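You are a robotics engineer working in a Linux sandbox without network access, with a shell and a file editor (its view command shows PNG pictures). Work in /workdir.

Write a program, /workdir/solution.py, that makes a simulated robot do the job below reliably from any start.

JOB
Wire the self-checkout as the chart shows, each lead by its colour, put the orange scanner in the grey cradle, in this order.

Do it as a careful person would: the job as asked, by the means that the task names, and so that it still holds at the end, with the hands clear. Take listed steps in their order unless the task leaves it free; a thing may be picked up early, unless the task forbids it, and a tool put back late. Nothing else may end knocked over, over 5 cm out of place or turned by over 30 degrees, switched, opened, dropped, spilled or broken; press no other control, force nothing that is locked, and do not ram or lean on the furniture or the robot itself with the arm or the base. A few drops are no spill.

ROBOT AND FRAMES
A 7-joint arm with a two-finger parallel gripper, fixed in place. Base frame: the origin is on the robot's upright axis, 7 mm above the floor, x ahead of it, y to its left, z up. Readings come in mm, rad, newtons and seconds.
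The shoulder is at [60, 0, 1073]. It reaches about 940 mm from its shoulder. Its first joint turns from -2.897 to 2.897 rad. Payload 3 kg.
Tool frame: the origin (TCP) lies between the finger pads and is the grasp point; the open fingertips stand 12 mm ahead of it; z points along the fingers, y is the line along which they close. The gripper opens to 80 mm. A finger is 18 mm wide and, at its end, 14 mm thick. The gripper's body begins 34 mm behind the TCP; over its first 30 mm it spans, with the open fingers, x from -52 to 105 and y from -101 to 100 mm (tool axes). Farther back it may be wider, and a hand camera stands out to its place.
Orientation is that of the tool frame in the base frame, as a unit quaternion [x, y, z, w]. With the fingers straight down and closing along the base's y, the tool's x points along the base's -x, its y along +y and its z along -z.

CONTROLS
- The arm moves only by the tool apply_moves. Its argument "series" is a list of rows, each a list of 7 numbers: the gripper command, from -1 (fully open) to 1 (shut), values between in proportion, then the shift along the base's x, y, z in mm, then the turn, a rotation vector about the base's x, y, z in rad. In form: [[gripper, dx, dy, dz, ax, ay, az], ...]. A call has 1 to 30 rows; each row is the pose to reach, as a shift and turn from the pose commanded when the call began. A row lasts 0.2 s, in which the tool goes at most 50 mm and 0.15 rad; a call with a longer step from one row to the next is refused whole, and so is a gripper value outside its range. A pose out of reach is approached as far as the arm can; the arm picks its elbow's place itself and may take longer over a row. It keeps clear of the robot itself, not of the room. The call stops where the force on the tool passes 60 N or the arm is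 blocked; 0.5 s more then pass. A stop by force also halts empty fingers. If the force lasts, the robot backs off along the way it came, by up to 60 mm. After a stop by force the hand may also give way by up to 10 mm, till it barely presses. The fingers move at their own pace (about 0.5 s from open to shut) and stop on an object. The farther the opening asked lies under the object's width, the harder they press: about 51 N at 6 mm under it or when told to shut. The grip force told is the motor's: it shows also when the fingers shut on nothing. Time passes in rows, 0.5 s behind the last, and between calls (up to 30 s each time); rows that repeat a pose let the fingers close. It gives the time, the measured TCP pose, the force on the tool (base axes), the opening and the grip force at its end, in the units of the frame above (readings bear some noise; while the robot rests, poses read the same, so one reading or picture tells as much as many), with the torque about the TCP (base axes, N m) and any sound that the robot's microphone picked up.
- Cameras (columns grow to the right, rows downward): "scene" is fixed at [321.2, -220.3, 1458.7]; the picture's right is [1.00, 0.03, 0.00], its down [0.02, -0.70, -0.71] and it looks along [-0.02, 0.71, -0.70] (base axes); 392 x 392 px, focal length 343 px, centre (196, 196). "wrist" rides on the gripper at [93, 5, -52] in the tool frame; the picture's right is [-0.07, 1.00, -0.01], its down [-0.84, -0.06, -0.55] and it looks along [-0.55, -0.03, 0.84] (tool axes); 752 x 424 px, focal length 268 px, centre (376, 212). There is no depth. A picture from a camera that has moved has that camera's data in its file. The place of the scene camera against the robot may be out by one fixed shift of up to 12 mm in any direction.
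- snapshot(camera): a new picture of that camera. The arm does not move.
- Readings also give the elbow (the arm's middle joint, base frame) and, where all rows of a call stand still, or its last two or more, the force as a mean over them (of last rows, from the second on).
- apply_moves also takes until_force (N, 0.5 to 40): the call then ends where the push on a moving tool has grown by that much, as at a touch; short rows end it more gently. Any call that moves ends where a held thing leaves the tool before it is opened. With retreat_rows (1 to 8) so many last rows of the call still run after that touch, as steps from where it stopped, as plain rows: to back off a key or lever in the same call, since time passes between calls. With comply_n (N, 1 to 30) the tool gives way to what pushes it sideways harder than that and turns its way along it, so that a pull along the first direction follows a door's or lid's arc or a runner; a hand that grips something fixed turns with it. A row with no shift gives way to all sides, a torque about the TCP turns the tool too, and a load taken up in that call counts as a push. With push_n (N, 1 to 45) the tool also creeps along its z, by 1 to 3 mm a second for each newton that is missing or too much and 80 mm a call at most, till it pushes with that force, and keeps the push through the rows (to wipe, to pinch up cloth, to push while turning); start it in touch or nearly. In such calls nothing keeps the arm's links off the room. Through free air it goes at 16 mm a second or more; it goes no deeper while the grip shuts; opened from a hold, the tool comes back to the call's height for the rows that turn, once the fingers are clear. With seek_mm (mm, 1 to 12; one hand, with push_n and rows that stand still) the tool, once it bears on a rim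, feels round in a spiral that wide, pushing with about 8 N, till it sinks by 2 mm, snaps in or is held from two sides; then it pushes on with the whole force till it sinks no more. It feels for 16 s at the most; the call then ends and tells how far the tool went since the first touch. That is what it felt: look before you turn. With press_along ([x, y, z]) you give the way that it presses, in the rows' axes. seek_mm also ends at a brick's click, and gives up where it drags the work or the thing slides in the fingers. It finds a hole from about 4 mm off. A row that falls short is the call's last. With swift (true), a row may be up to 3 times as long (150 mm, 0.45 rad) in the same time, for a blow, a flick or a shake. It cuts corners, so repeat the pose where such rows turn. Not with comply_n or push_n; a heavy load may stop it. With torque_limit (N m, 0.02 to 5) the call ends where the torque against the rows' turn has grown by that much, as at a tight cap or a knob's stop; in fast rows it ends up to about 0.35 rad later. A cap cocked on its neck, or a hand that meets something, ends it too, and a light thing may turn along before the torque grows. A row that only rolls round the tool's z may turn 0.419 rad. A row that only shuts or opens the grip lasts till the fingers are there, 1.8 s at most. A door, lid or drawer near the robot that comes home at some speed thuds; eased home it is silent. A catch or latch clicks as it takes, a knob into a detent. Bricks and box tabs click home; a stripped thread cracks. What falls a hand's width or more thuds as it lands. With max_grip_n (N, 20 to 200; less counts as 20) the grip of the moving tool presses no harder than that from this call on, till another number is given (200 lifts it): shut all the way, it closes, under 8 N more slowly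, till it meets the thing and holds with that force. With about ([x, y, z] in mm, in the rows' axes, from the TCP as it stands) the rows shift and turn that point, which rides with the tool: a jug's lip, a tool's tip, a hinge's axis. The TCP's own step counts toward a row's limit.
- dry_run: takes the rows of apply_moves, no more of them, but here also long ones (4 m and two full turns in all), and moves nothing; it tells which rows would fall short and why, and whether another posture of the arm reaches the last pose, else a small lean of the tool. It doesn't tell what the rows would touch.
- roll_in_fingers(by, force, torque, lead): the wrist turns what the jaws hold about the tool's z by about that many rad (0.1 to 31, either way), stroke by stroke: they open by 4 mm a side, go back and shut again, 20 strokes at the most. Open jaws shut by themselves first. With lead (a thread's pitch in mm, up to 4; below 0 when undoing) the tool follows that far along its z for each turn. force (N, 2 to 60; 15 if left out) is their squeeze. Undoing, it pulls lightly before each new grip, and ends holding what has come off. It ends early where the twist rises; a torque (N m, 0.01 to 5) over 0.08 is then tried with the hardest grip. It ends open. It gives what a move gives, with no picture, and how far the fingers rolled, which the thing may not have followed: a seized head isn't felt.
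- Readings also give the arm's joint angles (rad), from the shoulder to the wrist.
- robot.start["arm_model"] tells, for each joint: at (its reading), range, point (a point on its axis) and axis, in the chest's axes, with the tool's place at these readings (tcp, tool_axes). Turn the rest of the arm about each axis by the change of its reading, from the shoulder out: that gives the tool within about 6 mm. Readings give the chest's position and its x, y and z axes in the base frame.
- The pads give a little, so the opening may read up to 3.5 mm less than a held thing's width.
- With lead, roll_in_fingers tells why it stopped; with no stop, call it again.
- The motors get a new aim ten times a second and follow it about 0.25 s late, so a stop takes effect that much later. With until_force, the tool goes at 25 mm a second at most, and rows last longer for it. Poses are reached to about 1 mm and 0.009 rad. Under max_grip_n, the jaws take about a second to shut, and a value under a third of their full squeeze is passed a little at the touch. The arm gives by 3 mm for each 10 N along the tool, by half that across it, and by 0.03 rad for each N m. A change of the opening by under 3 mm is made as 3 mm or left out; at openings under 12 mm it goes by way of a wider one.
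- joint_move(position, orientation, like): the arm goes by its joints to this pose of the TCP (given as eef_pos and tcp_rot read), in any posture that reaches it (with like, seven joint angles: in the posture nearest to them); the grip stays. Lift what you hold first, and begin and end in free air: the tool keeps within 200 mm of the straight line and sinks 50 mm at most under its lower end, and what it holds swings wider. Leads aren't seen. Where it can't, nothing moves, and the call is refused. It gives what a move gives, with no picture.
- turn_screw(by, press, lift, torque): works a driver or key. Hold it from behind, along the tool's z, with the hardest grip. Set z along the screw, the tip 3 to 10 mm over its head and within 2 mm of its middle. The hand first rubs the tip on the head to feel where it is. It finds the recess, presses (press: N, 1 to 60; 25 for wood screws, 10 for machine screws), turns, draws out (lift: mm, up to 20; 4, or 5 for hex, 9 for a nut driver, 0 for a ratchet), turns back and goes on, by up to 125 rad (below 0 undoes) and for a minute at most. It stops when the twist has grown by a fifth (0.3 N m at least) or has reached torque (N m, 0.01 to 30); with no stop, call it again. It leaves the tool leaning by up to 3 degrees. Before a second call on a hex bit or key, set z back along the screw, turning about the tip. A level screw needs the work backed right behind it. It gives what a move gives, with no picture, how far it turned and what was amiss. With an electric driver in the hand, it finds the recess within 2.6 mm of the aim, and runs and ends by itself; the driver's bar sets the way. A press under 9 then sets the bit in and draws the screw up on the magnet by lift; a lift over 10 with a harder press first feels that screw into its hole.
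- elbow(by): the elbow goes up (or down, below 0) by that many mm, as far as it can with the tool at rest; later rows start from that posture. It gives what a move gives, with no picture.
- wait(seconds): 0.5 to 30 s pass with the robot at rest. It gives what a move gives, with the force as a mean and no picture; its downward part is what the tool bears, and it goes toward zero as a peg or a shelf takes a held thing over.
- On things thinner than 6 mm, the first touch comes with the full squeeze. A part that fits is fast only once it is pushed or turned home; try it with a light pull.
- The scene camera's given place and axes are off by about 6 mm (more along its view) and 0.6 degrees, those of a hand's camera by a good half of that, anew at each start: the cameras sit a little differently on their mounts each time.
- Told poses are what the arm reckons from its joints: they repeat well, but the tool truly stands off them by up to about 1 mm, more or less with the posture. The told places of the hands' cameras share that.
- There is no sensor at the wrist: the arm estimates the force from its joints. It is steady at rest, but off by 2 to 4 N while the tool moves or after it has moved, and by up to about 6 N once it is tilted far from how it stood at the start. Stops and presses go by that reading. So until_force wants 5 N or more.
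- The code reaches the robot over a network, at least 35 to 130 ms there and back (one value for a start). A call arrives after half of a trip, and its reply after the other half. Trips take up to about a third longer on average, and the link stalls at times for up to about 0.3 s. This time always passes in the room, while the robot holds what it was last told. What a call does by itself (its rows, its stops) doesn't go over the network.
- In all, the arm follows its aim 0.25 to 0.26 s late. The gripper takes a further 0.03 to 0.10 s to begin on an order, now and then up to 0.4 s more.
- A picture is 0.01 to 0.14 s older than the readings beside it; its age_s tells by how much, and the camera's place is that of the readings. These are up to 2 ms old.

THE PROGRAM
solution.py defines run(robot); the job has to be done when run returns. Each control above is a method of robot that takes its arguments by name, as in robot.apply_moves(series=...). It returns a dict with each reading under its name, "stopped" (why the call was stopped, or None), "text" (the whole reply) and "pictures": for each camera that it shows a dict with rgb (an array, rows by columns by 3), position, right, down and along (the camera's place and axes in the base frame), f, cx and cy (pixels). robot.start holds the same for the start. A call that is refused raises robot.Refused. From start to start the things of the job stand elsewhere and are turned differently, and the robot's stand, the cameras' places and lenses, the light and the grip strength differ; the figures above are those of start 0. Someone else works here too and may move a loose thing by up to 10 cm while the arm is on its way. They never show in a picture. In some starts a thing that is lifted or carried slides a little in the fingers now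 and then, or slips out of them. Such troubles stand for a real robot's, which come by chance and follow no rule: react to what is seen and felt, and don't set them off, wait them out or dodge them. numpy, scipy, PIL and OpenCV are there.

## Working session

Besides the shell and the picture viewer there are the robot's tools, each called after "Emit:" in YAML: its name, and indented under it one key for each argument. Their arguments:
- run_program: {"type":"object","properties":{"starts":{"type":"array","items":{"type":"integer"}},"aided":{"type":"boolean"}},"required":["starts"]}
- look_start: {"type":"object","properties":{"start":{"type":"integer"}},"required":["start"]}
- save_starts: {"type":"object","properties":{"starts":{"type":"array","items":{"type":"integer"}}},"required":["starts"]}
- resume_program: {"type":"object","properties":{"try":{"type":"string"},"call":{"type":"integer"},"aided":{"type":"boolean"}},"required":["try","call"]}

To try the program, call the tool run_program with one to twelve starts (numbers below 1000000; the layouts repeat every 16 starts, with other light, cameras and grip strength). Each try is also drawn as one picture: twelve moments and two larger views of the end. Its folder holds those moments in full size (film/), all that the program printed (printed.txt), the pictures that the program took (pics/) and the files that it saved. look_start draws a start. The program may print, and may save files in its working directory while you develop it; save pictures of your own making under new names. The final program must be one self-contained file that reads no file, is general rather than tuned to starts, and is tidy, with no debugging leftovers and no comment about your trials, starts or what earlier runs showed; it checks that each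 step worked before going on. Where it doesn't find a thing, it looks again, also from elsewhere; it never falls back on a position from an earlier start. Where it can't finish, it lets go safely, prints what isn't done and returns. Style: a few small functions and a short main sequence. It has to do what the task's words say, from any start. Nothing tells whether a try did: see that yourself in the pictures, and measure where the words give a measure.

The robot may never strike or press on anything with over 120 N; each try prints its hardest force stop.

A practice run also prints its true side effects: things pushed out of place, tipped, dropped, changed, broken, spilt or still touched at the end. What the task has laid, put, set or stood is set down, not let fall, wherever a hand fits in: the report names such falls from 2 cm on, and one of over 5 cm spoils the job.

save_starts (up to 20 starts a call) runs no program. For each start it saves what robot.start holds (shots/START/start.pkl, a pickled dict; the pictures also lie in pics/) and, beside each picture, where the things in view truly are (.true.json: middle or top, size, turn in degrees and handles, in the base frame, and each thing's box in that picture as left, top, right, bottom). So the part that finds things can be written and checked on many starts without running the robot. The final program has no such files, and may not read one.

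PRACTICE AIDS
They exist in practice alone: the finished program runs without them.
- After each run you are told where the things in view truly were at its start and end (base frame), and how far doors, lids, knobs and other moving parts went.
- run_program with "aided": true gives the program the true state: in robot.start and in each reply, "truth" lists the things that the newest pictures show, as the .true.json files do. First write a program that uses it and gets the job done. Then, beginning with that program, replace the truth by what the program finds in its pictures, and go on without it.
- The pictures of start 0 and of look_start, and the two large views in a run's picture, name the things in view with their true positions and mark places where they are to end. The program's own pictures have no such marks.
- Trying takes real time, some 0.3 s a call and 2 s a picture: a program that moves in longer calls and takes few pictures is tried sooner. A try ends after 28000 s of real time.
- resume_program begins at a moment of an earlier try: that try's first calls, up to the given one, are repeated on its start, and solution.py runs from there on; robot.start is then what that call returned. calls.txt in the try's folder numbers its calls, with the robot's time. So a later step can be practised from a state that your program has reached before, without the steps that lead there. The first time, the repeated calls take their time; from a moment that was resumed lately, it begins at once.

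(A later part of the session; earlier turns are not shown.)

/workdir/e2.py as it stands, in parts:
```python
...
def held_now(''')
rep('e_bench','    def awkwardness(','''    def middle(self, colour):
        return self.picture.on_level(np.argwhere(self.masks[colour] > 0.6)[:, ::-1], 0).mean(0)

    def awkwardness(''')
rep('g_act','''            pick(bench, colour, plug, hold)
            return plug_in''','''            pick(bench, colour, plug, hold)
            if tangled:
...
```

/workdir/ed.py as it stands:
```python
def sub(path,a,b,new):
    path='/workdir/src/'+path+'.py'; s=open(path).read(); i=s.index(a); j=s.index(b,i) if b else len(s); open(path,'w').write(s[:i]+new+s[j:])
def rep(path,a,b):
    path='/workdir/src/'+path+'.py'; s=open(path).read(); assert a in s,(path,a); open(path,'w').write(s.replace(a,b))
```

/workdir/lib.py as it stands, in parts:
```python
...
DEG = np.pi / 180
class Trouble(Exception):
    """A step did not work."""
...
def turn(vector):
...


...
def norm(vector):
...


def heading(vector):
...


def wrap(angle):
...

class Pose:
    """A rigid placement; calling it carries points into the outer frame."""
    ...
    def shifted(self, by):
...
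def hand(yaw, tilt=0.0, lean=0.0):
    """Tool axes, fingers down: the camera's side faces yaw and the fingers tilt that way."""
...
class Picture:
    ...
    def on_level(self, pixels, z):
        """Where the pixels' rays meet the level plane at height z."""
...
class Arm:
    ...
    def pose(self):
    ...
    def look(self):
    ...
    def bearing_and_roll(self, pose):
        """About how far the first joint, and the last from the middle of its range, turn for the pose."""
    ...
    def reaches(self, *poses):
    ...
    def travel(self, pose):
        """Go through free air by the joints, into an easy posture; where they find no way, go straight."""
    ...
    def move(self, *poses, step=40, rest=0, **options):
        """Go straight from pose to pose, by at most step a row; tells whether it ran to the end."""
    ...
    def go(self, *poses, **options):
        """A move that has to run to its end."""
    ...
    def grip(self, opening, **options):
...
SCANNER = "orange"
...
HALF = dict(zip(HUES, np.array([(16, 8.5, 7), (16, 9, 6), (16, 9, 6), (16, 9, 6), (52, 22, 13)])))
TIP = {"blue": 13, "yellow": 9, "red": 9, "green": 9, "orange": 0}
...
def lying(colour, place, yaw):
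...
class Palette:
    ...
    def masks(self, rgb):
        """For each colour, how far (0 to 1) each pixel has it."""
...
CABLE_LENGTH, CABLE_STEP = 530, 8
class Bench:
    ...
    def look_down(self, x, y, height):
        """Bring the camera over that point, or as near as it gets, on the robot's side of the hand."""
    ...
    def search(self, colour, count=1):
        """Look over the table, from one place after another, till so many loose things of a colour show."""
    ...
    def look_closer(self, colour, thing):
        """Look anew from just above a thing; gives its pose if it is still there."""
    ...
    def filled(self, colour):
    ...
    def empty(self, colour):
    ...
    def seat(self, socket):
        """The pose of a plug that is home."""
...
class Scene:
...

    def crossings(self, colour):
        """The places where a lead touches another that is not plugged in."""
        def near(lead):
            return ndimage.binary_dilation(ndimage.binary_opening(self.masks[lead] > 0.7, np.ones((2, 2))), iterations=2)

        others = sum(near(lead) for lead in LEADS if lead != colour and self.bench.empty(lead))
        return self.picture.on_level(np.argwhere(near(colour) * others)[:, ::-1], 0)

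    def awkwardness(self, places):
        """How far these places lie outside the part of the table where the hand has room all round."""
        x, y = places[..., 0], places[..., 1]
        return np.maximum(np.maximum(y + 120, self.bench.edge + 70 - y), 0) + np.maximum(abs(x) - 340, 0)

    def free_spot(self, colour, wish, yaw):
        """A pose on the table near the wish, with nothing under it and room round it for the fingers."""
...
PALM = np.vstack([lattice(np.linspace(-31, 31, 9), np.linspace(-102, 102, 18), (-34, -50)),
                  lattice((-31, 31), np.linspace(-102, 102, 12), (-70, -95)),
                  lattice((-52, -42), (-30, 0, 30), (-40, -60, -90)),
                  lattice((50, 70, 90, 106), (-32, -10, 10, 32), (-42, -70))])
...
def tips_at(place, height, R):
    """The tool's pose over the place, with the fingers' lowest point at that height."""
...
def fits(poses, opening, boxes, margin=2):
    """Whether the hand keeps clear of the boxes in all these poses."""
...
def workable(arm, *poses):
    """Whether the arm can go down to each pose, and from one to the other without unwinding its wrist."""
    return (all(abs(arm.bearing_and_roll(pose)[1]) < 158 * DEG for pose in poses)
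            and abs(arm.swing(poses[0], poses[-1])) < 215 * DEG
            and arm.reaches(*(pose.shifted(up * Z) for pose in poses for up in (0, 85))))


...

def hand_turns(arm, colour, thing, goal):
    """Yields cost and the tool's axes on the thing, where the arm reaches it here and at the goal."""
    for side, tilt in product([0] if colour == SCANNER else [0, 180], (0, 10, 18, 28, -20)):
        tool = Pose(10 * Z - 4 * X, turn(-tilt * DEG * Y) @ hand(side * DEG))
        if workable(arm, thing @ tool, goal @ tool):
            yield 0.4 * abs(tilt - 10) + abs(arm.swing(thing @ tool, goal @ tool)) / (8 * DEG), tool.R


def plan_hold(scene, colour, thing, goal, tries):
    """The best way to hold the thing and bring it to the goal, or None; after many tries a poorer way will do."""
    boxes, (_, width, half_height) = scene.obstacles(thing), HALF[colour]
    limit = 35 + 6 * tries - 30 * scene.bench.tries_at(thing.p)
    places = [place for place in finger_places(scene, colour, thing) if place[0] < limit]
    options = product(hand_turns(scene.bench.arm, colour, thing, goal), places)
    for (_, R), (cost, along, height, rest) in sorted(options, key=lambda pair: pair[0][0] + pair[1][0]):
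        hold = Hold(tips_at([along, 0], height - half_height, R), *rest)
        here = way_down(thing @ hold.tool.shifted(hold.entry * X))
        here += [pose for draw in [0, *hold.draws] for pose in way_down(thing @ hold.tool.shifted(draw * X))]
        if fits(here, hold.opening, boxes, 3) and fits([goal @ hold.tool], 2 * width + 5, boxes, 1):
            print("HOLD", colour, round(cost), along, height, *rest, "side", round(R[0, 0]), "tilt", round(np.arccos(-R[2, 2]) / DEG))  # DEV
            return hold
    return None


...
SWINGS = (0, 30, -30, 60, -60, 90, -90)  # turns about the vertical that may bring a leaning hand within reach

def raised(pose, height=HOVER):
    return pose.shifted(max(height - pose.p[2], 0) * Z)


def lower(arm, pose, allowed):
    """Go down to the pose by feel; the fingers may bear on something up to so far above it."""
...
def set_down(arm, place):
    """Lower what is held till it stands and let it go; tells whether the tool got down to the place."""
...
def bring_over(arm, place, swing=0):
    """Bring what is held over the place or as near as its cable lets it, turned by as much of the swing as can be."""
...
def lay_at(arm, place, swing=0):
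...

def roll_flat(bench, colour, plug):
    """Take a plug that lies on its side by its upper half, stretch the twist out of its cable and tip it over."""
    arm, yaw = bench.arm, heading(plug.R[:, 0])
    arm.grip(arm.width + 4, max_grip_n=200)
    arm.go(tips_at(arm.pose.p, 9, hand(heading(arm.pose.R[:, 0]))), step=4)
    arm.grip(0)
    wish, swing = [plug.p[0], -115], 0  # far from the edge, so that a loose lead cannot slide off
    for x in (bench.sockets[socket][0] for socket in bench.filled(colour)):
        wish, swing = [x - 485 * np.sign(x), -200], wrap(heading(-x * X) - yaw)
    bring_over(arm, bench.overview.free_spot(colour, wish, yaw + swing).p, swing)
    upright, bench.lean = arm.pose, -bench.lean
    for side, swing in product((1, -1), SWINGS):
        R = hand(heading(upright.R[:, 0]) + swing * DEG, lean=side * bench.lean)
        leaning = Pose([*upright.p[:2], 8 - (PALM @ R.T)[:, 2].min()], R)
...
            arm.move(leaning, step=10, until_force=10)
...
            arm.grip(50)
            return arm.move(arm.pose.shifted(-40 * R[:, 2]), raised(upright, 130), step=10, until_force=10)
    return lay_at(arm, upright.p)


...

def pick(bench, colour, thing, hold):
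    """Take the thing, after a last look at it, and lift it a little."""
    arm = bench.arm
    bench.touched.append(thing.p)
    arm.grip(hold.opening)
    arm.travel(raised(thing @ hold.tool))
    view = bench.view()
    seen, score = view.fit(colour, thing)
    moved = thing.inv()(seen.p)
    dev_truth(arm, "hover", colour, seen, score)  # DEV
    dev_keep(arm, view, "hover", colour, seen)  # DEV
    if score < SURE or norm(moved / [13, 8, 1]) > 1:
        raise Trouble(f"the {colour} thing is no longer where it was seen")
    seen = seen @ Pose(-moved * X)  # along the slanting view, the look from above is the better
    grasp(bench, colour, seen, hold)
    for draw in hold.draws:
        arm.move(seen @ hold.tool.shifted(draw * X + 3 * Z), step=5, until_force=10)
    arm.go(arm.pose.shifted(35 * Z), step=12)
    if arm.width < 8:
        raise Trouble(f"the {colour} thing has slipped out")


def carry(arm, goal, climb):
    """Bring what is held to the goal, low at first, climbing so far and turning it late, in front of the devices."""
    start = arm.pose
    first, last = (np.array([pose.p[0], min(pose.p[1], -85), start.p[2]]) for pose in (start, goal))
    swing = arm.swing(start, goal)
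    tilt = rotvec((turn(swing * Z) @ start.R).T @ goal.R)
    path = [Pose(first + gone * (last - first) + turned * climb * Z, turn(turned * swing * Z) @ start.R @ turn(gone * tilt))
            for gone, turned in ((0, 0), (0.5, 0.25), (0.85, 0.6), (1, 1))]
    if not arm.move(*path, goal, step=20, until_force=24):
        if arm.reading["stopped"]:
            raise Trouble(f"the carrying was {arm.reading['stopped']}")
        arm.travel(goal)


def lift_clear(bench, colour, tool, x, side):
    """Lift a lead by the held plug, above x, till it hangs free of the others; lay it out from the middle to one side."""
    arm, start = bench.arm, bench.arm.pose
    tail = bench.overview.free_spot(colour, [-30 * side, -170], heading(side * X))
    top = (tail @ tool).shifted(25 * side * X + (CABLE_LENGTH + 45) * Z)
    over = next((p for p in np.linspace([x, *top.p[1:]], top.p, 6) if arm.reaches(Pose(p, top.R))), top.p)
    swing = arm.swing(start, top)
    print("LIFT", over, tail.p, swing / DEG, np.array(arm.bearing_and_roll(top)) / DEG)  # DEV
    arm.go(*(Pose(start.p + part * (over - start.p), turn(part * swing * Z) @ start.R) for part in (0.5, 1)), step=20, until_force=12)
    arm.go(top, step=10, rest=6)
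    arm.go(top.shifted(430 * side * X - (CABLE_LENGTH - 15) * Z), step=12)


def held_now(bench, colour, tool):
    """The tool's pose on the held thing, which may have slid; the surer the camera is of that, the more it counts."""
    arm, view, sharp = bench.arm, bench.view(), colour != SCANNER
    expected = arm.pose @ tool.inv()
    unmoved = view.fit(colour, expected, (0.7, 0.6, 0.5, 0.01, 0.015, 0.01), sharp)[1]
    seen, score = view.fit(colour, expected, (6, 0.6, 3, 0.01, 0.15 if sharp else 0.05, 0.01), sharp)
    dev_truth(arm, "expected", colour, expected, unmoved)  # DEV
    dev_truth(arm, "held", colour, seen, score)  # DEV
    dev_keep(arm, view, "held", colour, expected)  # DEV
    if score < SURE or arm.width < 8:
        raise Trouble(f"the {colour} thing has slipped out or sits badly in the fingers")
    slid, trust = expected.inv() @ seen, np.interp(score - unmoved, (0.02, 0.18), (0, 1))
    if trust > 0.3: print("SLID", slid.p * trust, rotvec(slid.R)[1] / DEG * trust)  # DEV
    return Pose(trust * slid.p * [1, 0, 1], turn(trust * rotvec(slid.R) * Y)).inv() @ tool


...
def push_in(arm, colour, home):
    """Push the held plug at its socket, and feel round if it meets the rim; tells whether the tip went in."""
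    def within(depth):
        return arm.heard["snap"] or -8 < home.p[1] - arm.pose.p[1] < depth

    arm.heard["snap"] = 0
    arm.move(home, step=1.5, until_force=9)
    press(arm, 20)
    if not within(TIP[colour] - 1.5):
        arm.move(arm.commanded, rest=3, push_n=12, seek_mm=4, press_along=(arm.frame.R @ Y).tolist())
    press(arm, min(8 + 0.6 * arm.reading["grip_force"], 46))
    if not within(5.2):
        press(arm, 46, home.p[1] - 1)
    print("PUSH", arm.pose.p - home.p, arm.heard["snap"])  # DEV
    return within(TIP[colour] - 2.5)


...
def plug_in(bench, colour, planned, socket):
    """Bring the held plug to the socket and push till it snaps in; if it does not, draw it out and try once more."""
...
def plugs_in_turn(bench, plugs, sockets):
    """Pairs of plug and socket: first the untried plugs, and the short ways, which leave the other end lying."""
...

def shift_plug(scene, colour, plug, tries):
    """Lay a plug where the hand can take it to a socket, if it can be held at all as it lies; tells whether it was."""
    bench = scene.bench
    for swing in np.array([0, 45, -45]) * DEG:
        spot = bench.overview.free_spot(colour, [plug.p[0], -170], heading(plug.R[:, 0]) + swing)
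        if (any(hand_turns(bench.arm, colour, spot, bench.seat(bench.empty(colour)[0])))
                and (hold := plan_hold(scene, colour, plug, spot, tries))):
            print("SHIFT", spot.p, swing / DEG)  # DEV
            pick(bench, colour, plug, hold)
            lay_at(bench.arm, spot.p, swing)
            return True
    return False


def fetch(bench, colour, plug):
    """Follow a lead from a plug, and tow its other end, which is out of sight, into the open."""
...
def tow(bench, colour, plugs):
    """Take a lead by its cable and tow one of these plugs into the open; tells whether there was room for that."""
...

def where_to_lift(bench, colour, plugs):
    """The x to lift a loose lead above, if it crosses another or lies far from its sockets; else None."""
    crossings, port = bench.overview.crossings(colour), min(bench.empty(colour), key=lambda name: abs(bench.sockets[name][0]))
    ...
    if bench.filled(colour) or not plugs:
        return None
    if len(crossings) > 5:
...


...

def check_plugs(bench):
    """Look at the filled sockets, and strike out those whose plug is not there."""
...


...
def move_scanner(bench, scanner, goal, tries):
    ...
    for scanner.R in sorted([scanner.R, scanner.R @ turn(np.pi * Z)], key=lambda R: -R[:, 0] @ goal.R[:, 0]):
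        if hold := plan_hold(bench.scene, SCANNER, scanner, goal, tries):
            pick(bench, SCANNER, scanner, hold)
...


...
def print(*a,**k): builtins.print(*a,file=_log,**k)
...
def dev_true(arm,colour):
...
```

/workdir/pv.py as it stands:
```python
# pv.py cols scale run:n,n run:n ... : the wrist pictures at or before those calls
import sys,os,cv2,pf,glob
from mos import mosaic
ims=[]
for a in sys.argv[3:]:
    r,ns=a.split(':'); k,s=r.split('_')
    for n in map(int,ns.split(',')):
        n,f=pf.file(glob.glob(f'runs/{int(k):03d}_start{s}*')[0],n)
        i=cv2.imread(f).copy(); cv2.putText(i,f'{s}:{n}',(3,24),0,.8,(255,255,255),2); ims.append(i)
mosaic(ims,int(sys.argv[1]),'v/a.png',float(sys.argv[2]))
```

View /workdir/v/a.png

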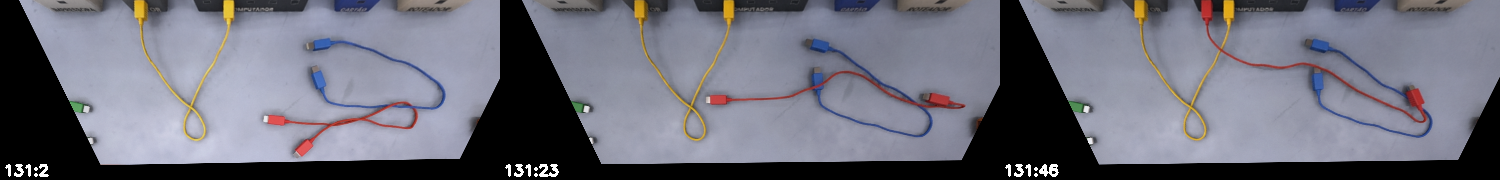

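```bash
cd /workdir && cat > e4.py <<'EOF'
from ed import *
sub('e_bench','    def crossings(','    def awkwardness(','''    def middle(self, colour):
        """The x about which a lead lies."""
        pixels = np.dstack(np.indices(self.masks[colour].shape)[::-1])
        return np.sum(self.picture.on_level(pixels, 0)[..., 0] * self.masks[colour] ** 4) / (np.sum(self.masks[colour] ** 4) + 1)

''')
rep('f_plan','''            and abs(arm.swing(poses[0], poses[-1])) < 215 * DEG
''','''            and all(abs(arm.swing(*pair)) < 215 * DEG for pair in pairwise(poses))
''')
sub('f_plan','def hand_turns(','    boxes, (_, width, half_height)','''def hand_turns(arm, colour, way):
    """Yields cost and the tool's axes on a thing, where the arm reaches it in each pose along its way."""
    for side, tilt in product([0] if colour == SCANNER else [0, 180], (0, 10, 18, 28, -20)):
        tool = Pose(10 * Z - 4 * X, turn(-tilt * DEG * Y) @ hand(side * DEG))
        if workable(arm, *(pose @ tool for pose in way)):
            yield 0.4 * abs(tilt - 10) + abs(arm.swing(way[0] @ tool, way[-1] @ tool)) / (8 * DEG), tool.R


def plan_hold(scene, colour, thing, way, tries):
    """The best hold on the thing to bring it along the way, or None; after many tries a poorer one will do."""
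''')
rep('f_plan','hand_turns(scene.bench.arm, colour, thing, goal)','hand_turns(scene.bench.arm, colour, [thing, *way])')
rep('f_plan','fits([goal @ hold.tool], 2 * width','fits([way[-1] @ hold.tool], 2 * width')
rep('g_act','plan_hold(bench.scene, SCANNER, scanner, goal, tries)','plan_hold(bench.scene, SCANNER, scanner, [goal], tries)')
sub('g_act','def shift_plug(','            print("SHIFT"','''def shift_plug(scene, colour, plug, way, tries):
    """Lay a plug where the hand can take it along its way, if it can be held at all as it lies; tells whether it was."""
    bench = scene.bench
    for swing in np.array([0, 45, -45]) * DEG:
        spot = bench.overview.free_spot(colour, [plug.p[0], -170], heading(plug.R[:, 0]) + swing)
        if any(hand_turns(bench.arm, colour, [spot, *way])) and (hold := plan_hold(scene, colour, plug, [spot], tries)):
''')
sub('g_act','def where_to_lift(','def check_plugs(','''def ways_in(bench, colour):
    """For each socket that may be filled next, the plug's poses on its way; a lead from the far side is laid out first."""
    ways = {socket: [bench.seat(socket)] for socket in bench.empty(colour)}
    outer = max(ways, key=lambda socket: abs(bench.sockets[socket][0]))
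    side = np.sign(bench.sockets[outer][0])
    if len(ways) == 2 and bench.overview.middle(colour) * side < 0:
        tail = bench.overview.free_spot(colour, [-30 * side, -170], heading(side * X))
        return {outer: [tail @ Pose(LAID_OUT), *ways[outer]]}
    return ways


def wire_step(bench, colour, tries):
    """Plug in one end of a lead or, where neither can be taken as it lies, bring one into the open."""
    ways, close_ups = ways_in(bench, colour), {}
    seats = [bench.seat(socket) for socket in bench.filled(colour)]
    plugs = bench.scene.things[colour][:2 - len(seats)]
    if len(plugs + seats) == 1 and (seats or tries % 2):
        return fetch(bench, colour, (plugs + seats)[0])
    cornered = [plug for plug in plugs if not bench.edge + 40 < plug.p[1] < -75 and tries < 3]
    for seen, socket in plugs_in_turn(bench, cornered or plugs, ways):
        if seen not in close_ups:
            close_ups[seen] = bench.look_closer(colour, seen), bench.scene, ways[socket]
            print("NEXT", colour, seen.p, round(heading(seen.R[:, 0]) / DEG), socket, "t", bench.arm.reading["t"])  # DEV
        plug, scene, _ = close_ups[seen]
        if plug and (hold := plan_hold(scene, colour, plug, ways[socket], tries)):
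            pick(bench, colour, plug, hold)
            for laid_out in ways[socket][:-1]:
                lift_clear(bench, colour, hold.tool, laid_out)
            return plug_in(bench, colour, hold.tool, socket)
    found = [close_up for close_up in close_ups.values() if close_up[0]]
    if any(shift_plug(scene, colour, plug, way, tries) for plug, scene, way in found):
        return None
    if found and tow(bench, colour, [plug for plug, _, _ in found]):
        return None
    if not seats:
        raise Trouble(f"no plug of the {colour} lead is found where the hand can take it")
    return fetch(bench, colour, seats[0])


''')
sub('g_act','def lift_clear(','def held_now(','''def lift_clear(bench, colour, tool, laid_out):
    """Lift a lead by the held plug till it hangs free of the others, and lay it out straight behind that plug."""
    arm, start = bench.arm, bench.arm.pose
    top = laid_out @ Pose(HANGING - LAID_OUT) @ tool
    above = np.linspace([bench.overview.middle(colour), *top.p[1:]], top.p, 6)
    climb, swing = next((p for p in above if arm.reaches(Pose(p, top.R))), top.p) - start.p, arm.swing(start, top)
    print("LIFT", start.p + climb, top.p, swing / DEG, np.array(arm.bearing_and_roll(top)) / DEG)  # DEV
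    arm.go(*(Pose(start.p + part * climb, turn(part * swing * Z) @ start.R) for part in (0.5, 1)), step=20, until_force=12)
    arm.go(top, step=10, rest=6)
    arm.go(laid_out @ tool, step=12)


''')
rep('g_act','\n\n\ndef raised(pose','''
HANGING, LAID_OUT = np.array([[25, 0, CABLE_LENGTH + 45], [450, 0, 60]])  # a held plug, from where its twin is to lie


def raised(pose''')
rep('g_act','''        arm.travel(goal)


def lift_clear''','''        arm.move(raised(arm.pose, 130))
        arm.travel(raised(goal, 130))
        arm.go(goal, until_force=10)


def lift_clear''')
rep('g_act','    if not within(5.2):\n','    if within(TIP[colour] - 1.5) and not within(5.2):\n')
sub('g_act','def roll_flat(','def pick(','''def tip_over(bench):
    """Lean the hand about the held plug's length, to the other side than last time, and let the plug slide off."""
    arm, upright, bench.lean = bench.arm, bench.arm.pose, -bench.lean
    for side, swing in product((1, -1), SWINGS):
        R = hand(heading(upright.R[:, 0]) + swing * DEG, lean=side * bench.lean)
        leaning = Pose([*upright.p[:2], 8 - (PALM @ R.T)[:, 2].min()], R)
        if fits([leaning], 50, bench.housings) and workable(arm, upright, leaning):
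            arm.move(leaning, step=10, until_force=10)
            print("ROLL", side * bench.lean / DEG, swing, arm.pose.p)  # DEV
            arm.grip(50)
            arm.move(arm.pose.shifted(-40 * R[:, 2]), raised(upright, 130), step=10, until_force=10)
            return True
    return False


def lay_flat(bench, colour, plug):
    """Take a plug that lies askew or on its side by its upper half, stretch its cable out and lay it down flat."""
    arm, yaw, narrow = bench.arm, heading(plug.R[:, 0]), 2 * HALF[colour][1] - 2
    arm.grip(arm.width + 4, max_grip_n=200)
    arm.go(tips_at(arm.pose.p, 9 if arm.width - 4 < narrow else 5, hand(heading(arm.pose.R[:, 0]))), step=4)
    arm.grip(0)
    others = [bench.seat(socket) for socket in bench.filled(colour)] + bench.overview.things[colour]
    x = max(others, key=lambda other: norm(other.p - plug.p)).p[0]
    swing = wrap(heading(-x * X) - yaw)
    bring_over(arm, bench.overview.free_spot(colour, [max(x - 485, -390) if x > 0 else min(x + 485, 390), -150], yaw + swing).p, swing)
    bench.touched.append(arm.pose.p)
    if not (arm.width < narrow and tip_over(bench)):
        lay_at(arm, arm.pose.p)


def grasp(bench, colour, thing, hold):
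    """From above the thing, go down and shut the fingers on it, gently at first."""
    arm = bench.arm
    lower(arm, thing @ hold.tool.shifted(hold.entry * X), 1.5)
    if hold.entry:
        arm.go(thing @ hold.tool, step=3, until_force=8)
    if all(arm.grip(0, max_grip_n=force) and abs(arm.width + 0.9 - 2 * HALF[colour][1]) < 1.2 for force in (20, 200)):
        return
    print("WIDTH", arm.width * 10)  # DEV
    if colour != SCANNER and 10 < arm.width < 23:
        lay_flat(bench, colour, thing)
    arm.grip(hold.opening, max_grip_n=200)
    raise Trouble(f"the fingers did not shut squarely on the {colour} thing")


''')
EOF
python3 e4.py && ./mk && echo "dict(run='045_start131',steps=['red']*3,**{'in':'123'})" > resume.txt
```

```text
(no output)
```

Emit:
resume_program:
  try: "045_start131"
  call: 846
  aided: true

```text
start 131: the program ran to its end; ended at 1737 s after 73 calls; force stops 0; side effects: none; picture: runs/059_start131/film.png
truly, at the start (base frame, mm): red lead middle [575.0, 148.0, 747.0]; red plug middle [463.0, 203.0, 748.0], turned 82.0 degrees; red plug middle [471.0, 279.0, 748.0], turned 32.0 degrees; yellow lead middle [399.0, 634.0, 744.0]; yellow plug middle [370.0, 497.0, 748.0], turned 140.0 degrees; yellow plug middle [464.0, 496.0, 748.0], turned -173.0 degrees; green lead middle [226.0, 479.0, 744.0]; green plug middle [322.0, 368.0, 748.0], turned -114.0 degrees; green plug middle [357.0, 405.0, 748.0], turned -114.0 degrees; blue lead middle [665.0, 154.0, 746.0]; blue plug middle [584.0, 265.0, 749.0], turned -31.0 degrees; blue plug middle [640.0, 304.0, 749.0], turned 48.0 degrees; orange scanner middle [511.0, 361.0, 755.0], turned 128.0 degrees; grey cradle top [534.0, 649.0, 788.0], turned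 -51.0 degrees
truly, at the end (base frame, mm): red lead middle [395.0, 544.0, 759.0]; red plug middle [543.0, 505.0, 771.0], turned -53.0 degrees; red plug middle [378.0, 711.0, 772.0], turned 129.0 degrees; yellow lead middle [416.0, 437.0, 754.0]; yellow plug middle [570.0, 472.0, 771.0], turned -48.0 degrees; yellow plug middle [470.0, 598.0, 771.0], turned -51.0 degrees; green lead middle [548.0, 270.0, 752.0]; green plug middle [718.0, 286.0, 771.0], turned -55.0 degrees; green plug middle [619.0, 410.0, 771.0], turned -50.0 degrees; blue lead middle [624.0, 191.0, 752.0]; blue plug middle [645.0, 380.0, 772.0], turned -51.0 degrees; blue plug middle [811.0, 174.0, 772.0], turned -52.0 degrees; orange scanner middle [535.0, 649.0, 801.0], turned 129.0 degrees; grey cradle top [534.0, 649.0, 788.0], turned -51.0 degrees
RESULT 4 False
```

```bash
cd /workdir && ./sm runs/059*; echo "dict(run='057_start141',steps=['yellow']*4,**{'in':'3'})" > resume.txt
```

```text
059_start131 #4 red [-212 -221] 147 printer | H 3 -8 1 30 0 B18 | WIDTH 202 | SETDOWN [0 1 -2] | !#22 fingers did not shut squarely on red thing | #29 red [368 -135] 22 printer | H 3 -8 1 30 0 B18 | WIDTH 121 | ROLL -50 0 [390 -200 65] | !#43 fingers did not shut squarely on red thing | #50 red [371 -189] -4 printer | H 3 -8 1 30 0 B18 | SLID [2 0 1] -6 | ok | RESULT 4 False 1737
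```

Emit:
resume_program:
  try: "057_start141"
  call: 188
  aided: true

```text
start 141: the program ran to its end; ended at 575 s after 89 calls; force stops 1, the hardest at 77 N; side effects: none; picture: runs/060_start141/film.png
truly, at the start (base frame, mm): red lead middle [495.0, 313.0, 741.0]; red plug middle [345.0, 346.0, 744.0], turned 67.0 degrees; red plug middle [367.0, 396.0, 744.0], turned 67.0 degrees; yellow lead middle [158.0, 689.0, 740.0]; yellow plug middle [285.0, 596.0, 744.0], turned -132.0 degrees; yellow plug middle [290.0, 634.0, 744.0], turned -130.0 degrees; green lead middle [150.0, 583.0, 740.0]; green plug middle [260.0, 451.0, 744.0], turned -107.0 degrees; green plug middle [243.0, 536.0, 744.0], turned -141.0 degrees; blue lead middle [570.0, 318.0, 743.0]; blue plug middle [471.0, 395.0, 745.0], turned 25.0 degrees; blue plug middle [494.0, 472.0, 745.0], turned 10.0 degrees; orange scanner middle [426.0, 494.0, 751.0], turned 112.0 degrees; grey cradle top [428.0, 752.0, 784.0], turned -49.0 degrees
truly, at the end (base frame, mm): red lead middle [495.0, 313.0, 741.0]; red plug middle [345.0, 346.0, 744.0], turned 67.0 degrees; red plug middle [367.0, 397.0, 744.0], turned 66.0 degrees; yellow lead middle [461.0, 343.0, 759.0]; yellow plug middle [563.0, 208.0, 747.0], turned -71.0 degrees; yellow plug middle [471.0, 577.0, 768.0], turned 132.0 degrees; green lead middle [88.0, 693.0, 740.0]; green plug middle [156.0, 570.0, 744.0], turned -115.0 degrees; green plug middle [177.0, 588.0, 744.0], turned -140.0 degrees; blue lead middle [570.0, 318.0, 743.0]; blue plug middle [471.0, 395.0, 745.0], turned 26.0 degrees; blue plug middle [494.0, 472.0, 745.0], turned 10.0 degrees; orange scanner middle [662.0, 31.0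, 751.0], turned 41.0 degrees; grey cradle top [428.0, 752.0, 784.0], turned -49.0 degrees; wiring chart middle [644.0, 778.0, 867.0], turned -52.0 degrees
RESULT 1 False
```

```bash
cd /workdir && ./sm runs/060*; echo "dict(run='057_start129',steps=['yellow']*5+['green']*2,**{'in':''})" > resume.txt
```

```text
060_start141 #4 yellow [-96 -113] -62 reader | H 13 -8 1 30 0 A18 | WIDTH 208 | SETDOWN [0 0 -6] | !#21 fingers did not shut squarely on yellow thing | #28 yellow [274 -185] 99 reader | H 13 -8 1 30 0 [-37] B18 | WIDTH 114 | ROLL -50 30 [374 -156 64] | !#42 fingers did not shut squarely on yellow thing | #49 yellow [325 -158] 77 reader | H 3 -8 1 30 0 B18 | WIDTH 115 | ROLL 50 60 [390 -126 65] | !#63 fingers did not shut squarely on yellow thing | #70 yellow [268 -188] 84 reader | H 13 -8 1 30 0 [-37] A18 | WIDTH 115 | ROLL -50 0 [375 -157 65] | !#84 fingers did not shut squarely on yellow thing | RESULT 1 False 574
```

Emit:
resume_program:
  try: "057_start129"
  call: 200
  aided: true

```text
start 129: the program ran to its end; ended at 698 s after 153 calls; force stops 1, the hardest at 60 N; side effects: none; picture: runs/061_start129/film.png
truly, at the start (base frame, mm): red lead middle [572.0, 84.0, 743.0]; red plug middle [457.0, 189.0, 745.0], turned 30.0 degrees; red plug middle [505.0, 216.0, 745.0], turned 31.0 degrees; yellow lead middle [232.0, 486.0, 744.0]; yellow plug middle [377.0, 410.0, 745.0], turned -94.0 degrees; yellow plug middle [378.0, 492.0, 745.0], turned -103.0 degrees; green lead middle [166.0, 466.0, 745.0]; green plug middle [209.0, 305.0, 745.0], turned -164.0 degrees; green plug middle [216.0, 360.0, 747.0], turned 168.0 degrees; blue lead middle [502.0, 152.0, 742.0]; blue plug middle [358.0, 210.0, 746.0],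 turned 58.0 degrees; blue plug middle [387.0, 256.0, 746.0], turned 58.0 degrees; orange scanner middle [542.0, 300.0, 752.0], turned 29.0 degrees; grey cradle top [415.0, 578.0, 785.0], turned -44.0 degrees
truly, at the end (base frame, mm): red lead middle [572.0, 84.0, 743.0]; red plug middle [457.0, 189.0, 745.0], turned 30.0 degrees; red plug middle [501.0, 214.0, 745.0], turned 38.0 degrees; yellow lead middle [335.0, 467.0, 746.0]; yellow plug middle [225.0, 529.0, 748.0], turned -156.0 degrees; yellow plug middle [467.0, 319.0, 745.0], turned -139.0 degrees; green lead middle [68.0, 558.0, 744.0]; green plug middle [109.0, 441.0, 745.0], turned -135.0 degrees; green plug middle [183.0, 437.0, 747.0], turned -151.0 degrees; blue lead middle [502.0, 152.0, 742.0]; blue plug middle [358.0, 210.0, 746.0], turned 58.0 degrees; blue plug middle [387.0, 256.0, 746.0], turned 58.0 degrees; orange scanner middle [713.0, -116.0, 752.0], turned 46.0 degrees; grey cradle top [415.0, 578.0, 785.0], turned -44.0 degrees
RESULT 0 False
```

```bash
cd /workdir && ./sm runs/061*; rm resume.txt; python3 tv.py 4 2.6 59_131 60_141 61_129
```

```text
061_start129 #4 yellow [30 -84] -11 port 2 | #6 yellow [-80 -124] 118 port 2 | H 0 -3 1 30 0 B10 | WIDTH 121 | ROLL -50 30 [-390 -124 65] | !#21 fingers did not shut squarely on yellow thing | #28 yellow [28 -84] 4 port 2 | #31 yellow [-358 -130] 117 reader | H 3 -8 1 30 0 A18 | WIDTH 113 | ROLL 50 -30 [-420 -124 65] | !#45 fingers did not shut squarely on yellow thing | #52 yellow [21 -85] 7 port 2 | #54 yellow [-441 -131] 146 reader | H 3 -8 1 30 0 B18 | WIDTH 113 | <STOP 60N #65> | ROLL -50 30 [-360 -124 64] | !#68 fingers did not shut squarely on yellow thing | #75 yellow [20 -84] -2 port 2 | #77 yellow [-378 -145] 168 reader | H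 3 -8 1 30 0 B18 | WIDTH 117 | ROLL 50 0 [-420 -124 65] | !#91 fingers did not shut squarely on yellow thing | #99 yellow [21 -85] -2 port 2 | #101 yellow [-432 -131] 169 reader | DRAG yellow 11 slack 422 [-338 -153] [116 31] tilt 0 | #117 green [-325 -244] -2 terminal | #119 green [-348 -216] -32 terminal | DRAG green 2 slack 473 [-378 -194] [40 69] tilt 0 | #136 green [-310 -146] -33 terminal | #138 green [-325 -244] -2 terminal | H 0 -3 1 30 0 A10 | SHIFT [-270 -199 6] 45 | SETDOWN [0 0 -5] | RESULT 0 False 698
17
```

View /workdir/v/a.png

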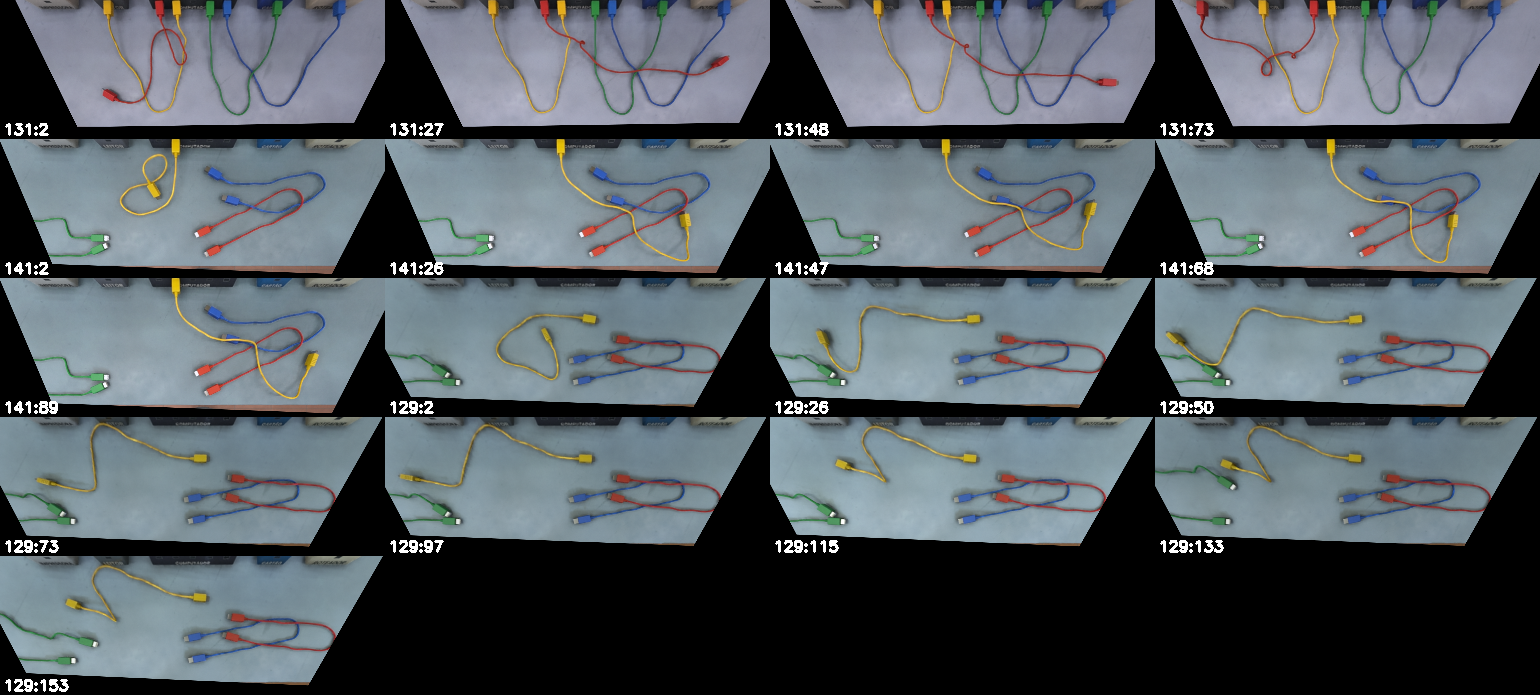

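```bash
cd /workdir && cat > resume.txt <<'EOF'
dict(run='057_start141',code='''
seat=b.seat('port 2'); sc=b.search('yellow',1)
tool=tips_at([-3,0],-5,turn(-10*DEG*Y)@hand(np.pi))
arm.grip(26); arm.travel(raised(seat@tool)); lower(arm,seat@tool,1); arm.grip(0)
arm.move((seat@tool).shifted(-30*Y),step=2); arm.move(arm.pose.shifted(-50*Y+30*Z))
lift_clear(b,'yellow',tool,lying('yellow',[0,-170],np.pi)@Pose(LAID_OUT))
plug_in(b,'yellow',tool,'reader')
''',**{'in':''})
EOF
./seg 61_129 63 67 250
```

```text
#63 p=[-431.0 -139.4 21.2] F=[-0.9 -0.5 -1.7] r=[-0.1 0.1 -0.0] w=11.3/32.6 1
#64 p=[-359.8 -124.3 62.0] F=[-2.1 -0.8 -1.1] r=[0.0 0.1 45.5] w=11.3/32.3 {uf10} 13
#65 p=[-359.7 -124.5 64.3] F=[-1.0 -2.6 -0.6] r=[-31.0 -8.3 17.7] w=11.3/31.9 {uf10} 8  stopped in row 7:  passed its limit at 60 N 
ROLL -50.0 30 [-359.73 -124.48   64.3 ]
#66 p=[-359.7 -124.5 64.1] F=[-0.8 -2.7 -0.4] r=[0.0 -0.0 -0.0] w=50.3/0.1 1 
#67 p=[-360.4 -123.7 66.0] F=[-1.4 -2.0 -1.0] r=[0.1 0.1 -0.0] w=50.3/0.1 {uf10} 10  stopped in row 2:  
```

Emit:
resume_program:
  try: "057_start141"
  call: 188
  aided: true

```text
start 141: the program ran to its end; ended at 472 s after 17 calls; force stops 0; side effects: none; picture: runs/062_start141/film.png
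truly, at the start (base frame, mm): red lead middle [495.0, 313.0, 741.0]; red plug middle [345.0, 346.0, 744.0], turned 67.0 degrees; red plug middle [367.0, 396.0, 744.0], turned 67.0 degrees; yellow lead middle [158.0, 689.0, 740.0]; yellow plug middle [285.0, 596.0, 744.0], turned -132.0 degrees; yellow plug middle [290.0, 634.0, 744.0], turned -130.0 degrees; green lead middle [150.0, 583.0, 740.0]; green plug middle [260.0, 451.0, 744.0], turned -107.0 degrees; green plug middle [243.0, 536.0, 744.0], turned -141.0 degrees; blue lead middle [570.0, 318.0, 743.0]; blue plug middle [471.0, 395.0, 745.0], turned 25.0 degrees; blue plug middle [494.0, 472.0, 745.0], turned 10.0 degrees; orange scanner middle [426.0, 494.0, 751.0], turned 112.0 degrees; grey cradle top [428.0, 752.0, 784.0], turned -49.0 degrees
truly, at the end (base frame, mm): red lead middle [495.0, 313.0, 741.0]; red plug middle [345.0, 346.0, 744.0], turned 67.0 degrees; red plug middle [367.0, 396.0, 744.0], turned 67.0 degrees; yellow lead middle [314.0, 528.0, 757.0]; yellow plug middle [361.0, 459.0, 748.0], turned -45.0 degrees; yellow plug middle [332.0, 714.0, 749.0], turned -45.0 degrees; green lead middle [88.0, 693.0, 740.0]; green plug middle [156.0, 570.0, 744.0], turned -115.0 degrees; green plug middle [177.0, 588.0, 744.0], turned -140.0 degrees; blue lead middle [570.0, 318.0, 743.0]; blue plug middle [471.0, 395.0, 745.0], turned 25.0 degrees; blue plug middle [494.0, 472.0, 745.0], turned 10.0 degrees; orange scanner middle [660.0, 33.0, 751.0], turned 41.0 degrees; grey cradle top [428.0, 752.0, 784.0], turned -49.0 degrees; wiring chart middle [644.0, 778.0, 867.0], turned -52.0 degrees
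```

```bash
cd /workdir && ./sm runs/062*; grep "END port 2" runs/062*/log.txt; python3 tv.py 2 2 62_141
```

```text
062_start141 <pop> | LIFT [-102 -170 589] [-22 -170 589] 90 [56 -29] | Not done: yellow plug did not snap into reader
1
```

View /workdir/v/a.png

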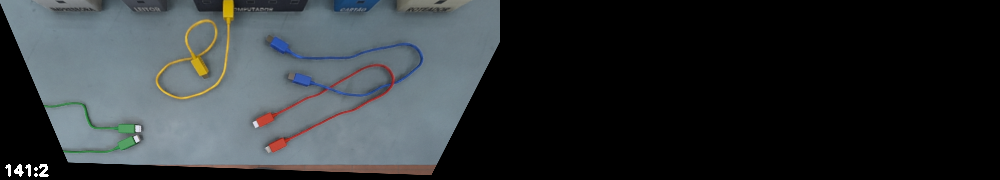

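```bash
cd /workdir && sed -i "s/^plug_in(b,'yellow',tool,'reader')/set_down(arm,tips_at(arm.pose.p,6,arm.pose.R)); arm.travel(arm.aimed(np.array([-200,-170,0]),hand(-90*DEG,-20*DEG),300)); arm.look(); print('HOLD')/" resume.txt
```

```text
(no output)
```

Emit:
resume_program:
  try: "057_start141"
  call: 188
  aided: true

```text
start 141: the program ran to its end; ended at 471 s after 21 calls; force stops 0; side effects: none; picture: runs/063_start141/film.png
truly, at the start (base frame, mm): red lead middle [495.0, 313.0, 741.0]; red plug middle [345.0, 346.0, 744.0], turned 67.0 degrees; red plug middle [367.0, 396.0, 744.0], turned 67.0 degrees; yellow lead middle [158.0, 689.0, 740.0]; yellow plug middle [285.0, 596.0, 744.0], turned -132.0 degrees; yellow plug middle [290.0, 634.0, 744.0], turned -130.0 degrees; green lead middle [150.0, 583.0, 740.0]; green plug middle [260.0, 451.0, 744.0], turned -107.0 degrees; green plug middle [243.0, 536.0, 744.0], turned -141.0 degrees; blue lead middle [570.0, 318.0, 743.0]; blue plug middle [471.0, 395.0, 745.0], turned 25.0 degrees; blue plug middle [494.0, 472.0, 745.0], turned 10.0 degrees; orange scanner middle [426.0, 494.0, 751.0], turned 112.0 degrees; grey cradle top [428.0, 752.0, 784.0], turned -49.0 degrees
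truly, at the end (base frame, mm): red lead middle [495.0, 313.0, 741.0]; red plug middle [345.0, 346.0, 744.0], turned 67.0 degrees; red plug middle [367.0, 396.0, 744.0], turned 67.0 degrees; yellow lead middle [232.0, 583.0, 745.0]; yellow plug middle [365.0, 465.0, 748.0], turned -46.0 degrees; yellow plug middle [86.0, 786.0, 745.0], turned -139.0 degrees; green lead middle [85.0, 691.0, 740.0]; green plug middle [156.0, 570.0, 744.0], turned -114.0 degrees; green plug middle [177.0, 588.0, 744.0], turned -140.0 degrees; blue lead middle [570.0, 318.0, 743.0]; blue plug middle [471.0, 395.0, 745.0], turned 25.0 degrees; blue plug middle [494.0, 472.0, 745.0], turned 10.0 degrees; orange scanner middle [660.0, 33.0, 751.0], turned 41.0 degrees; grey cradle top [428.0, 752.0, 784.0], turned -49.0 degrees; wiring chart middle [644.0, 778.0, 867.0], turned -52.0 degrees
RESULT 0 False
```

```bash
cd /workdir && grep "END port 2" runs/063*/log.txt; python3 pv.py 2 1 63_141:$(grep "snap wrist" runs/063*/log.txt | tail -2 | grep -o "#[0-9]*" | tr -d '#' | paste -sd,)
```

```text
  ~END port 2 yellow at [-40.0, -16.0, 30.0] pitch 0.0 score 0.00 true-off [-153.0, -14.9, -20.0] dyaw 3 tilt 90 h 20
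```

View /workdir/v/a.png

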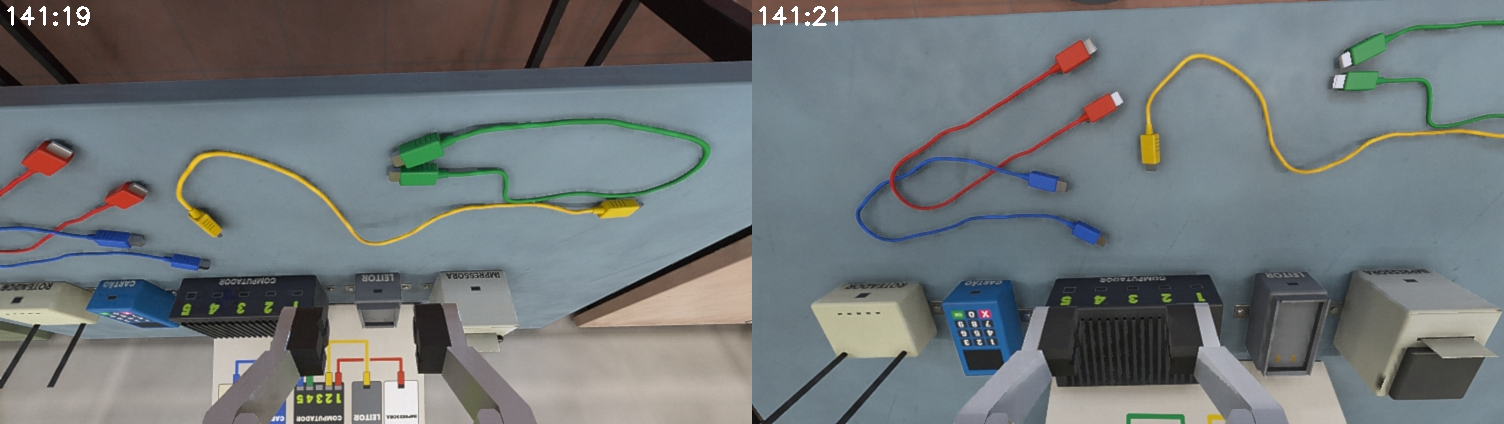

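```bash
cd /workdir && cat > resume.txt <<'EOF'
dict(run='057_start141',code='''
def T(tag):
    b.look_down(200,-220,330); arm.look(); print(tag,arm.robot.n,[(p.p.round(),round(heading(p.R[:,0])/DEG),np.diff(t['foot_top_z'])) for p,t in dev_true(arm,'yellow')])
def take():
    sc=b.search('yellow',1); plug=b.look_closer('yellow',sc.things['yellow'][0]); yaw=heading(plug.R[:,0])
    g=tips_at(plug.p,7,hand(yaw)); arm.grip(32); arm.travel(raised(g)); lower(arm,g,2); arm.grip(0); arm.move(raised(arm.pose,62))
    arm.move(Pose([330,-170,45],hand(-15*DEG)),step=15); arm.move(Pose([560,-230,40],hand(-15*DEG)),step=4,until_force=5)
for w in (0,2):
    take()
    for _ in range(w): arm.robot.wait(seconds=30)
    set_down(arm,tips_at(arm.pose.p-8*X,7,arm.pose.R)); T('after')
''',**{'in':'3'})
EOF
```

```text
(no output)
```

Emit:
resume_program:
  try: "057_start141"
  call: 188
  aided: true

```text
start 141: the program ran to its end; ended at 546 s after 42 calls; force stops 0; side effects: none; picture: runs/064_start141/film.png
truly, at the start (base frame, mm): red lead middle [495.0, 313.0, 741.0]; red plug middle [345.0, 346.0, 744.0], turned 67.0 degrees; red plug middle [367.0, 396.0, 744.0], turned 67.0 degrees; yellow lead middle [158.0, 689.0, 740.0]; yellow plug middle [285.0, 596.0, 744.0], turned -132.0 degrees; yellow plug middle [290.0, 634.0, 744.0], turned -130.0 degrees; green lead middle [150.0, 583.0, 740.0]; green plug middle [260.0, 451.0, 744.0], turned -107.0 degrees; green plug middle [243.0, 536.0, 744.0], turned -141.0 degrees; blue lead middle [570.0, 318.0, 743.0]; blue plug middle [471.0, 395.0, 745.0], turned 25.0 degrees; blue plug middle [494.0, 472.0, 745.0], turned 10.0 degrees; orange scanner middle [426.0, 494.0, 751.0], turned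 112.0 degrees; grey cradle top [428.0, 752.0, 784.0], turned -49.0 degrees
truly, at the end (base frame, mm): red lead middle [494.0, 312.0, 741.0]; red plug middle [345.0, 346.0, 744.0], turned 67.0 degrees; red plug middle [367.0, 397.0, 744.0], turned 67.0 degrees; yellow lead middle [528.0, 336.0, 756.0]; yellow plug middle [649.0, 145.0, 747.0], turned -77.0 degrees; yellow plug middle [471.0, 576.0, 768.0], turned 135.0 degrees; green lead middle [88.0, 693.0, 740.0]; green plug middle [156.0, 570.0, 744.0], turned -115.0 degrees; green plug middle [177.0, 588.0, 744.0], turned -140.0 degrees; blue lead middle [571.0, 319.0, 743.0]; blue plug middle [473.0, 399.0, 745.0], turned 28.0 degrees; blue plug middle [494.0, 472.0, 745.0], turned 11.0 degrees; orange scanner middle [647.0, 25.0, 751.0], turned 47.0 degrees; grey cradle top [428.0, 752.0, 784.0], turned -49.0 degrees; wiring chart middle [644.0, 778.0, 867.0], turned -52.0 degrees
RESULT 1 False
```

```bash
cd /workdir && ./rl 200 | grep "^after\|until_force': 5\|pop"; python3 pv.py 2 1 64_141:$(grep "^after" runs/064*/log.txt | cut -d' ' -f2 | paste -sd,)
```

```text
   #12 p=[445.1 -200.3 42.0] F=[0.9 -2.6 0.7] r=[0.0 -0.1 0.0] w=19.9/63.3 {'until_force': 5} 30 stops so far: 1 the hardest at 77 N
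   #13 p=[470.4 -205.8 41.9] F=[-0.4 -2.3 0.2] r=[-0.0 -0.3 0.0] w=19.9/62.2 {'until_force': 5} 30 stops so far: 1 the hardest at 77 N stopped in row 9: the force on the tool changed by as much as was
after 19 [(array([ 327. -149.   10.]) 103 array([20.])) (array([-39. -17.  30.]) -86 array([12.]))]
   #31 p=[444.8 -200.0 42.5] F=[-0.3 -3.3 -1.0] r=[-0.0 0.1 0.0] w=10.9/63.1 {'until_force': 5} 30 stops so far: 1 the hardest at 77 N
   #32 p=[480.9 -208.6 41.5] F=[-1.4 -2.1 0.7] r=[-0.1 0.2 0.0] w=10.9/62.9 {'until_force': 5} 30 stops so far: 1 the hardest at 77 N stopped in row 12: the force on the tool changed by as much as was
after 40 [(array([ 403. -164.    9.]) 62 array([18.])) (array([-39. -17.  30.]) -86 array([12.]))]
```

View /workdir/v/a.png

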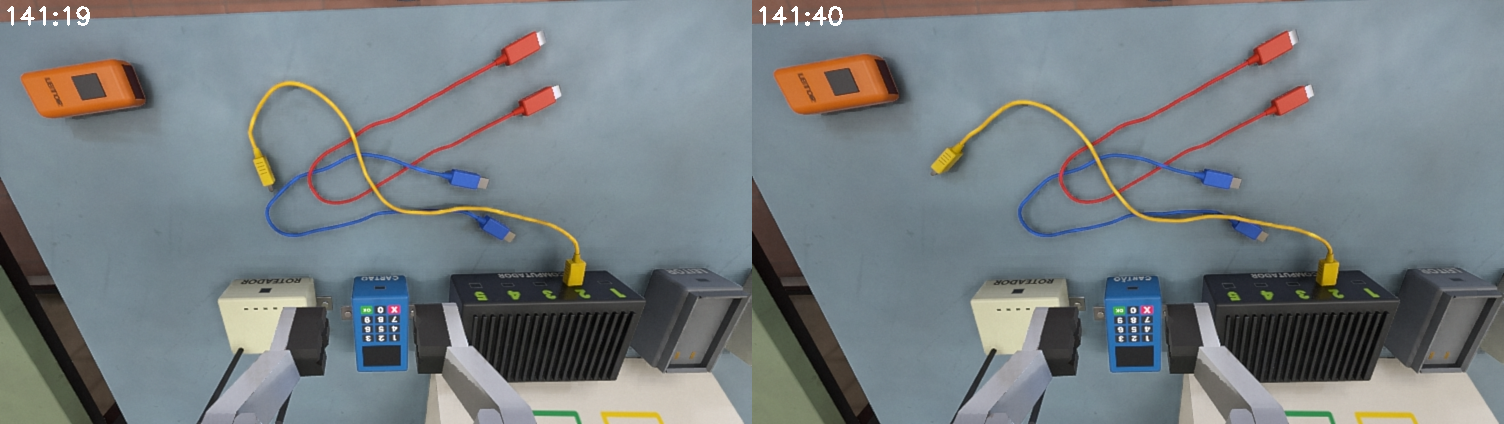

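```bash
cd /workdir && cat > resume.txt <<'EOF'
dict(run='045_start134',code='''
C='red'
def T(tag):
    b.look_down(0,-220,330); arm.look(); print(tag,arm.robot.n,[(p.p.round(),round(heading(p.R[:,0])/DEG),np.diff(t['foot_top_z'])) for p,t in dev_true(arm,C)])
def take():
    sc=b.search(C,1); plug=b.look_closer(C,sc.things[C][0]); yaw=heading(plug.R[:,0])
    g=next(g for g in (tips_at(plug.p,5,hand(yaw+s)) for s in (0,np.pi)) if workable(arm,g)); arm.grip(32); arm.travel(raised(g)); lower(arm,g,2); arm.grip(0); print('W',arm.width); arm.move(raised(arm.pose,62))
    arm.move(Pose([-150,-170,300],g.R),step=15,until_force=7)
T('after')
for w in (4,4):
    take()
    for _ in range(w): arm.robot.wait(seconds=30)
    arm.move(Pose([30,-170,70],arm.pose.R),step=15)
    set_down(arm,tips_at(arm.pose.p,5,arm.pose.R)); T('after')
    if min(np.diff(t['foot_top_z'])[0] for p,t in dev_true(arm,C) if p.p[2]<22)<14: break
''',**{'in':'013'})
EOF
```

```text
(no output)
```

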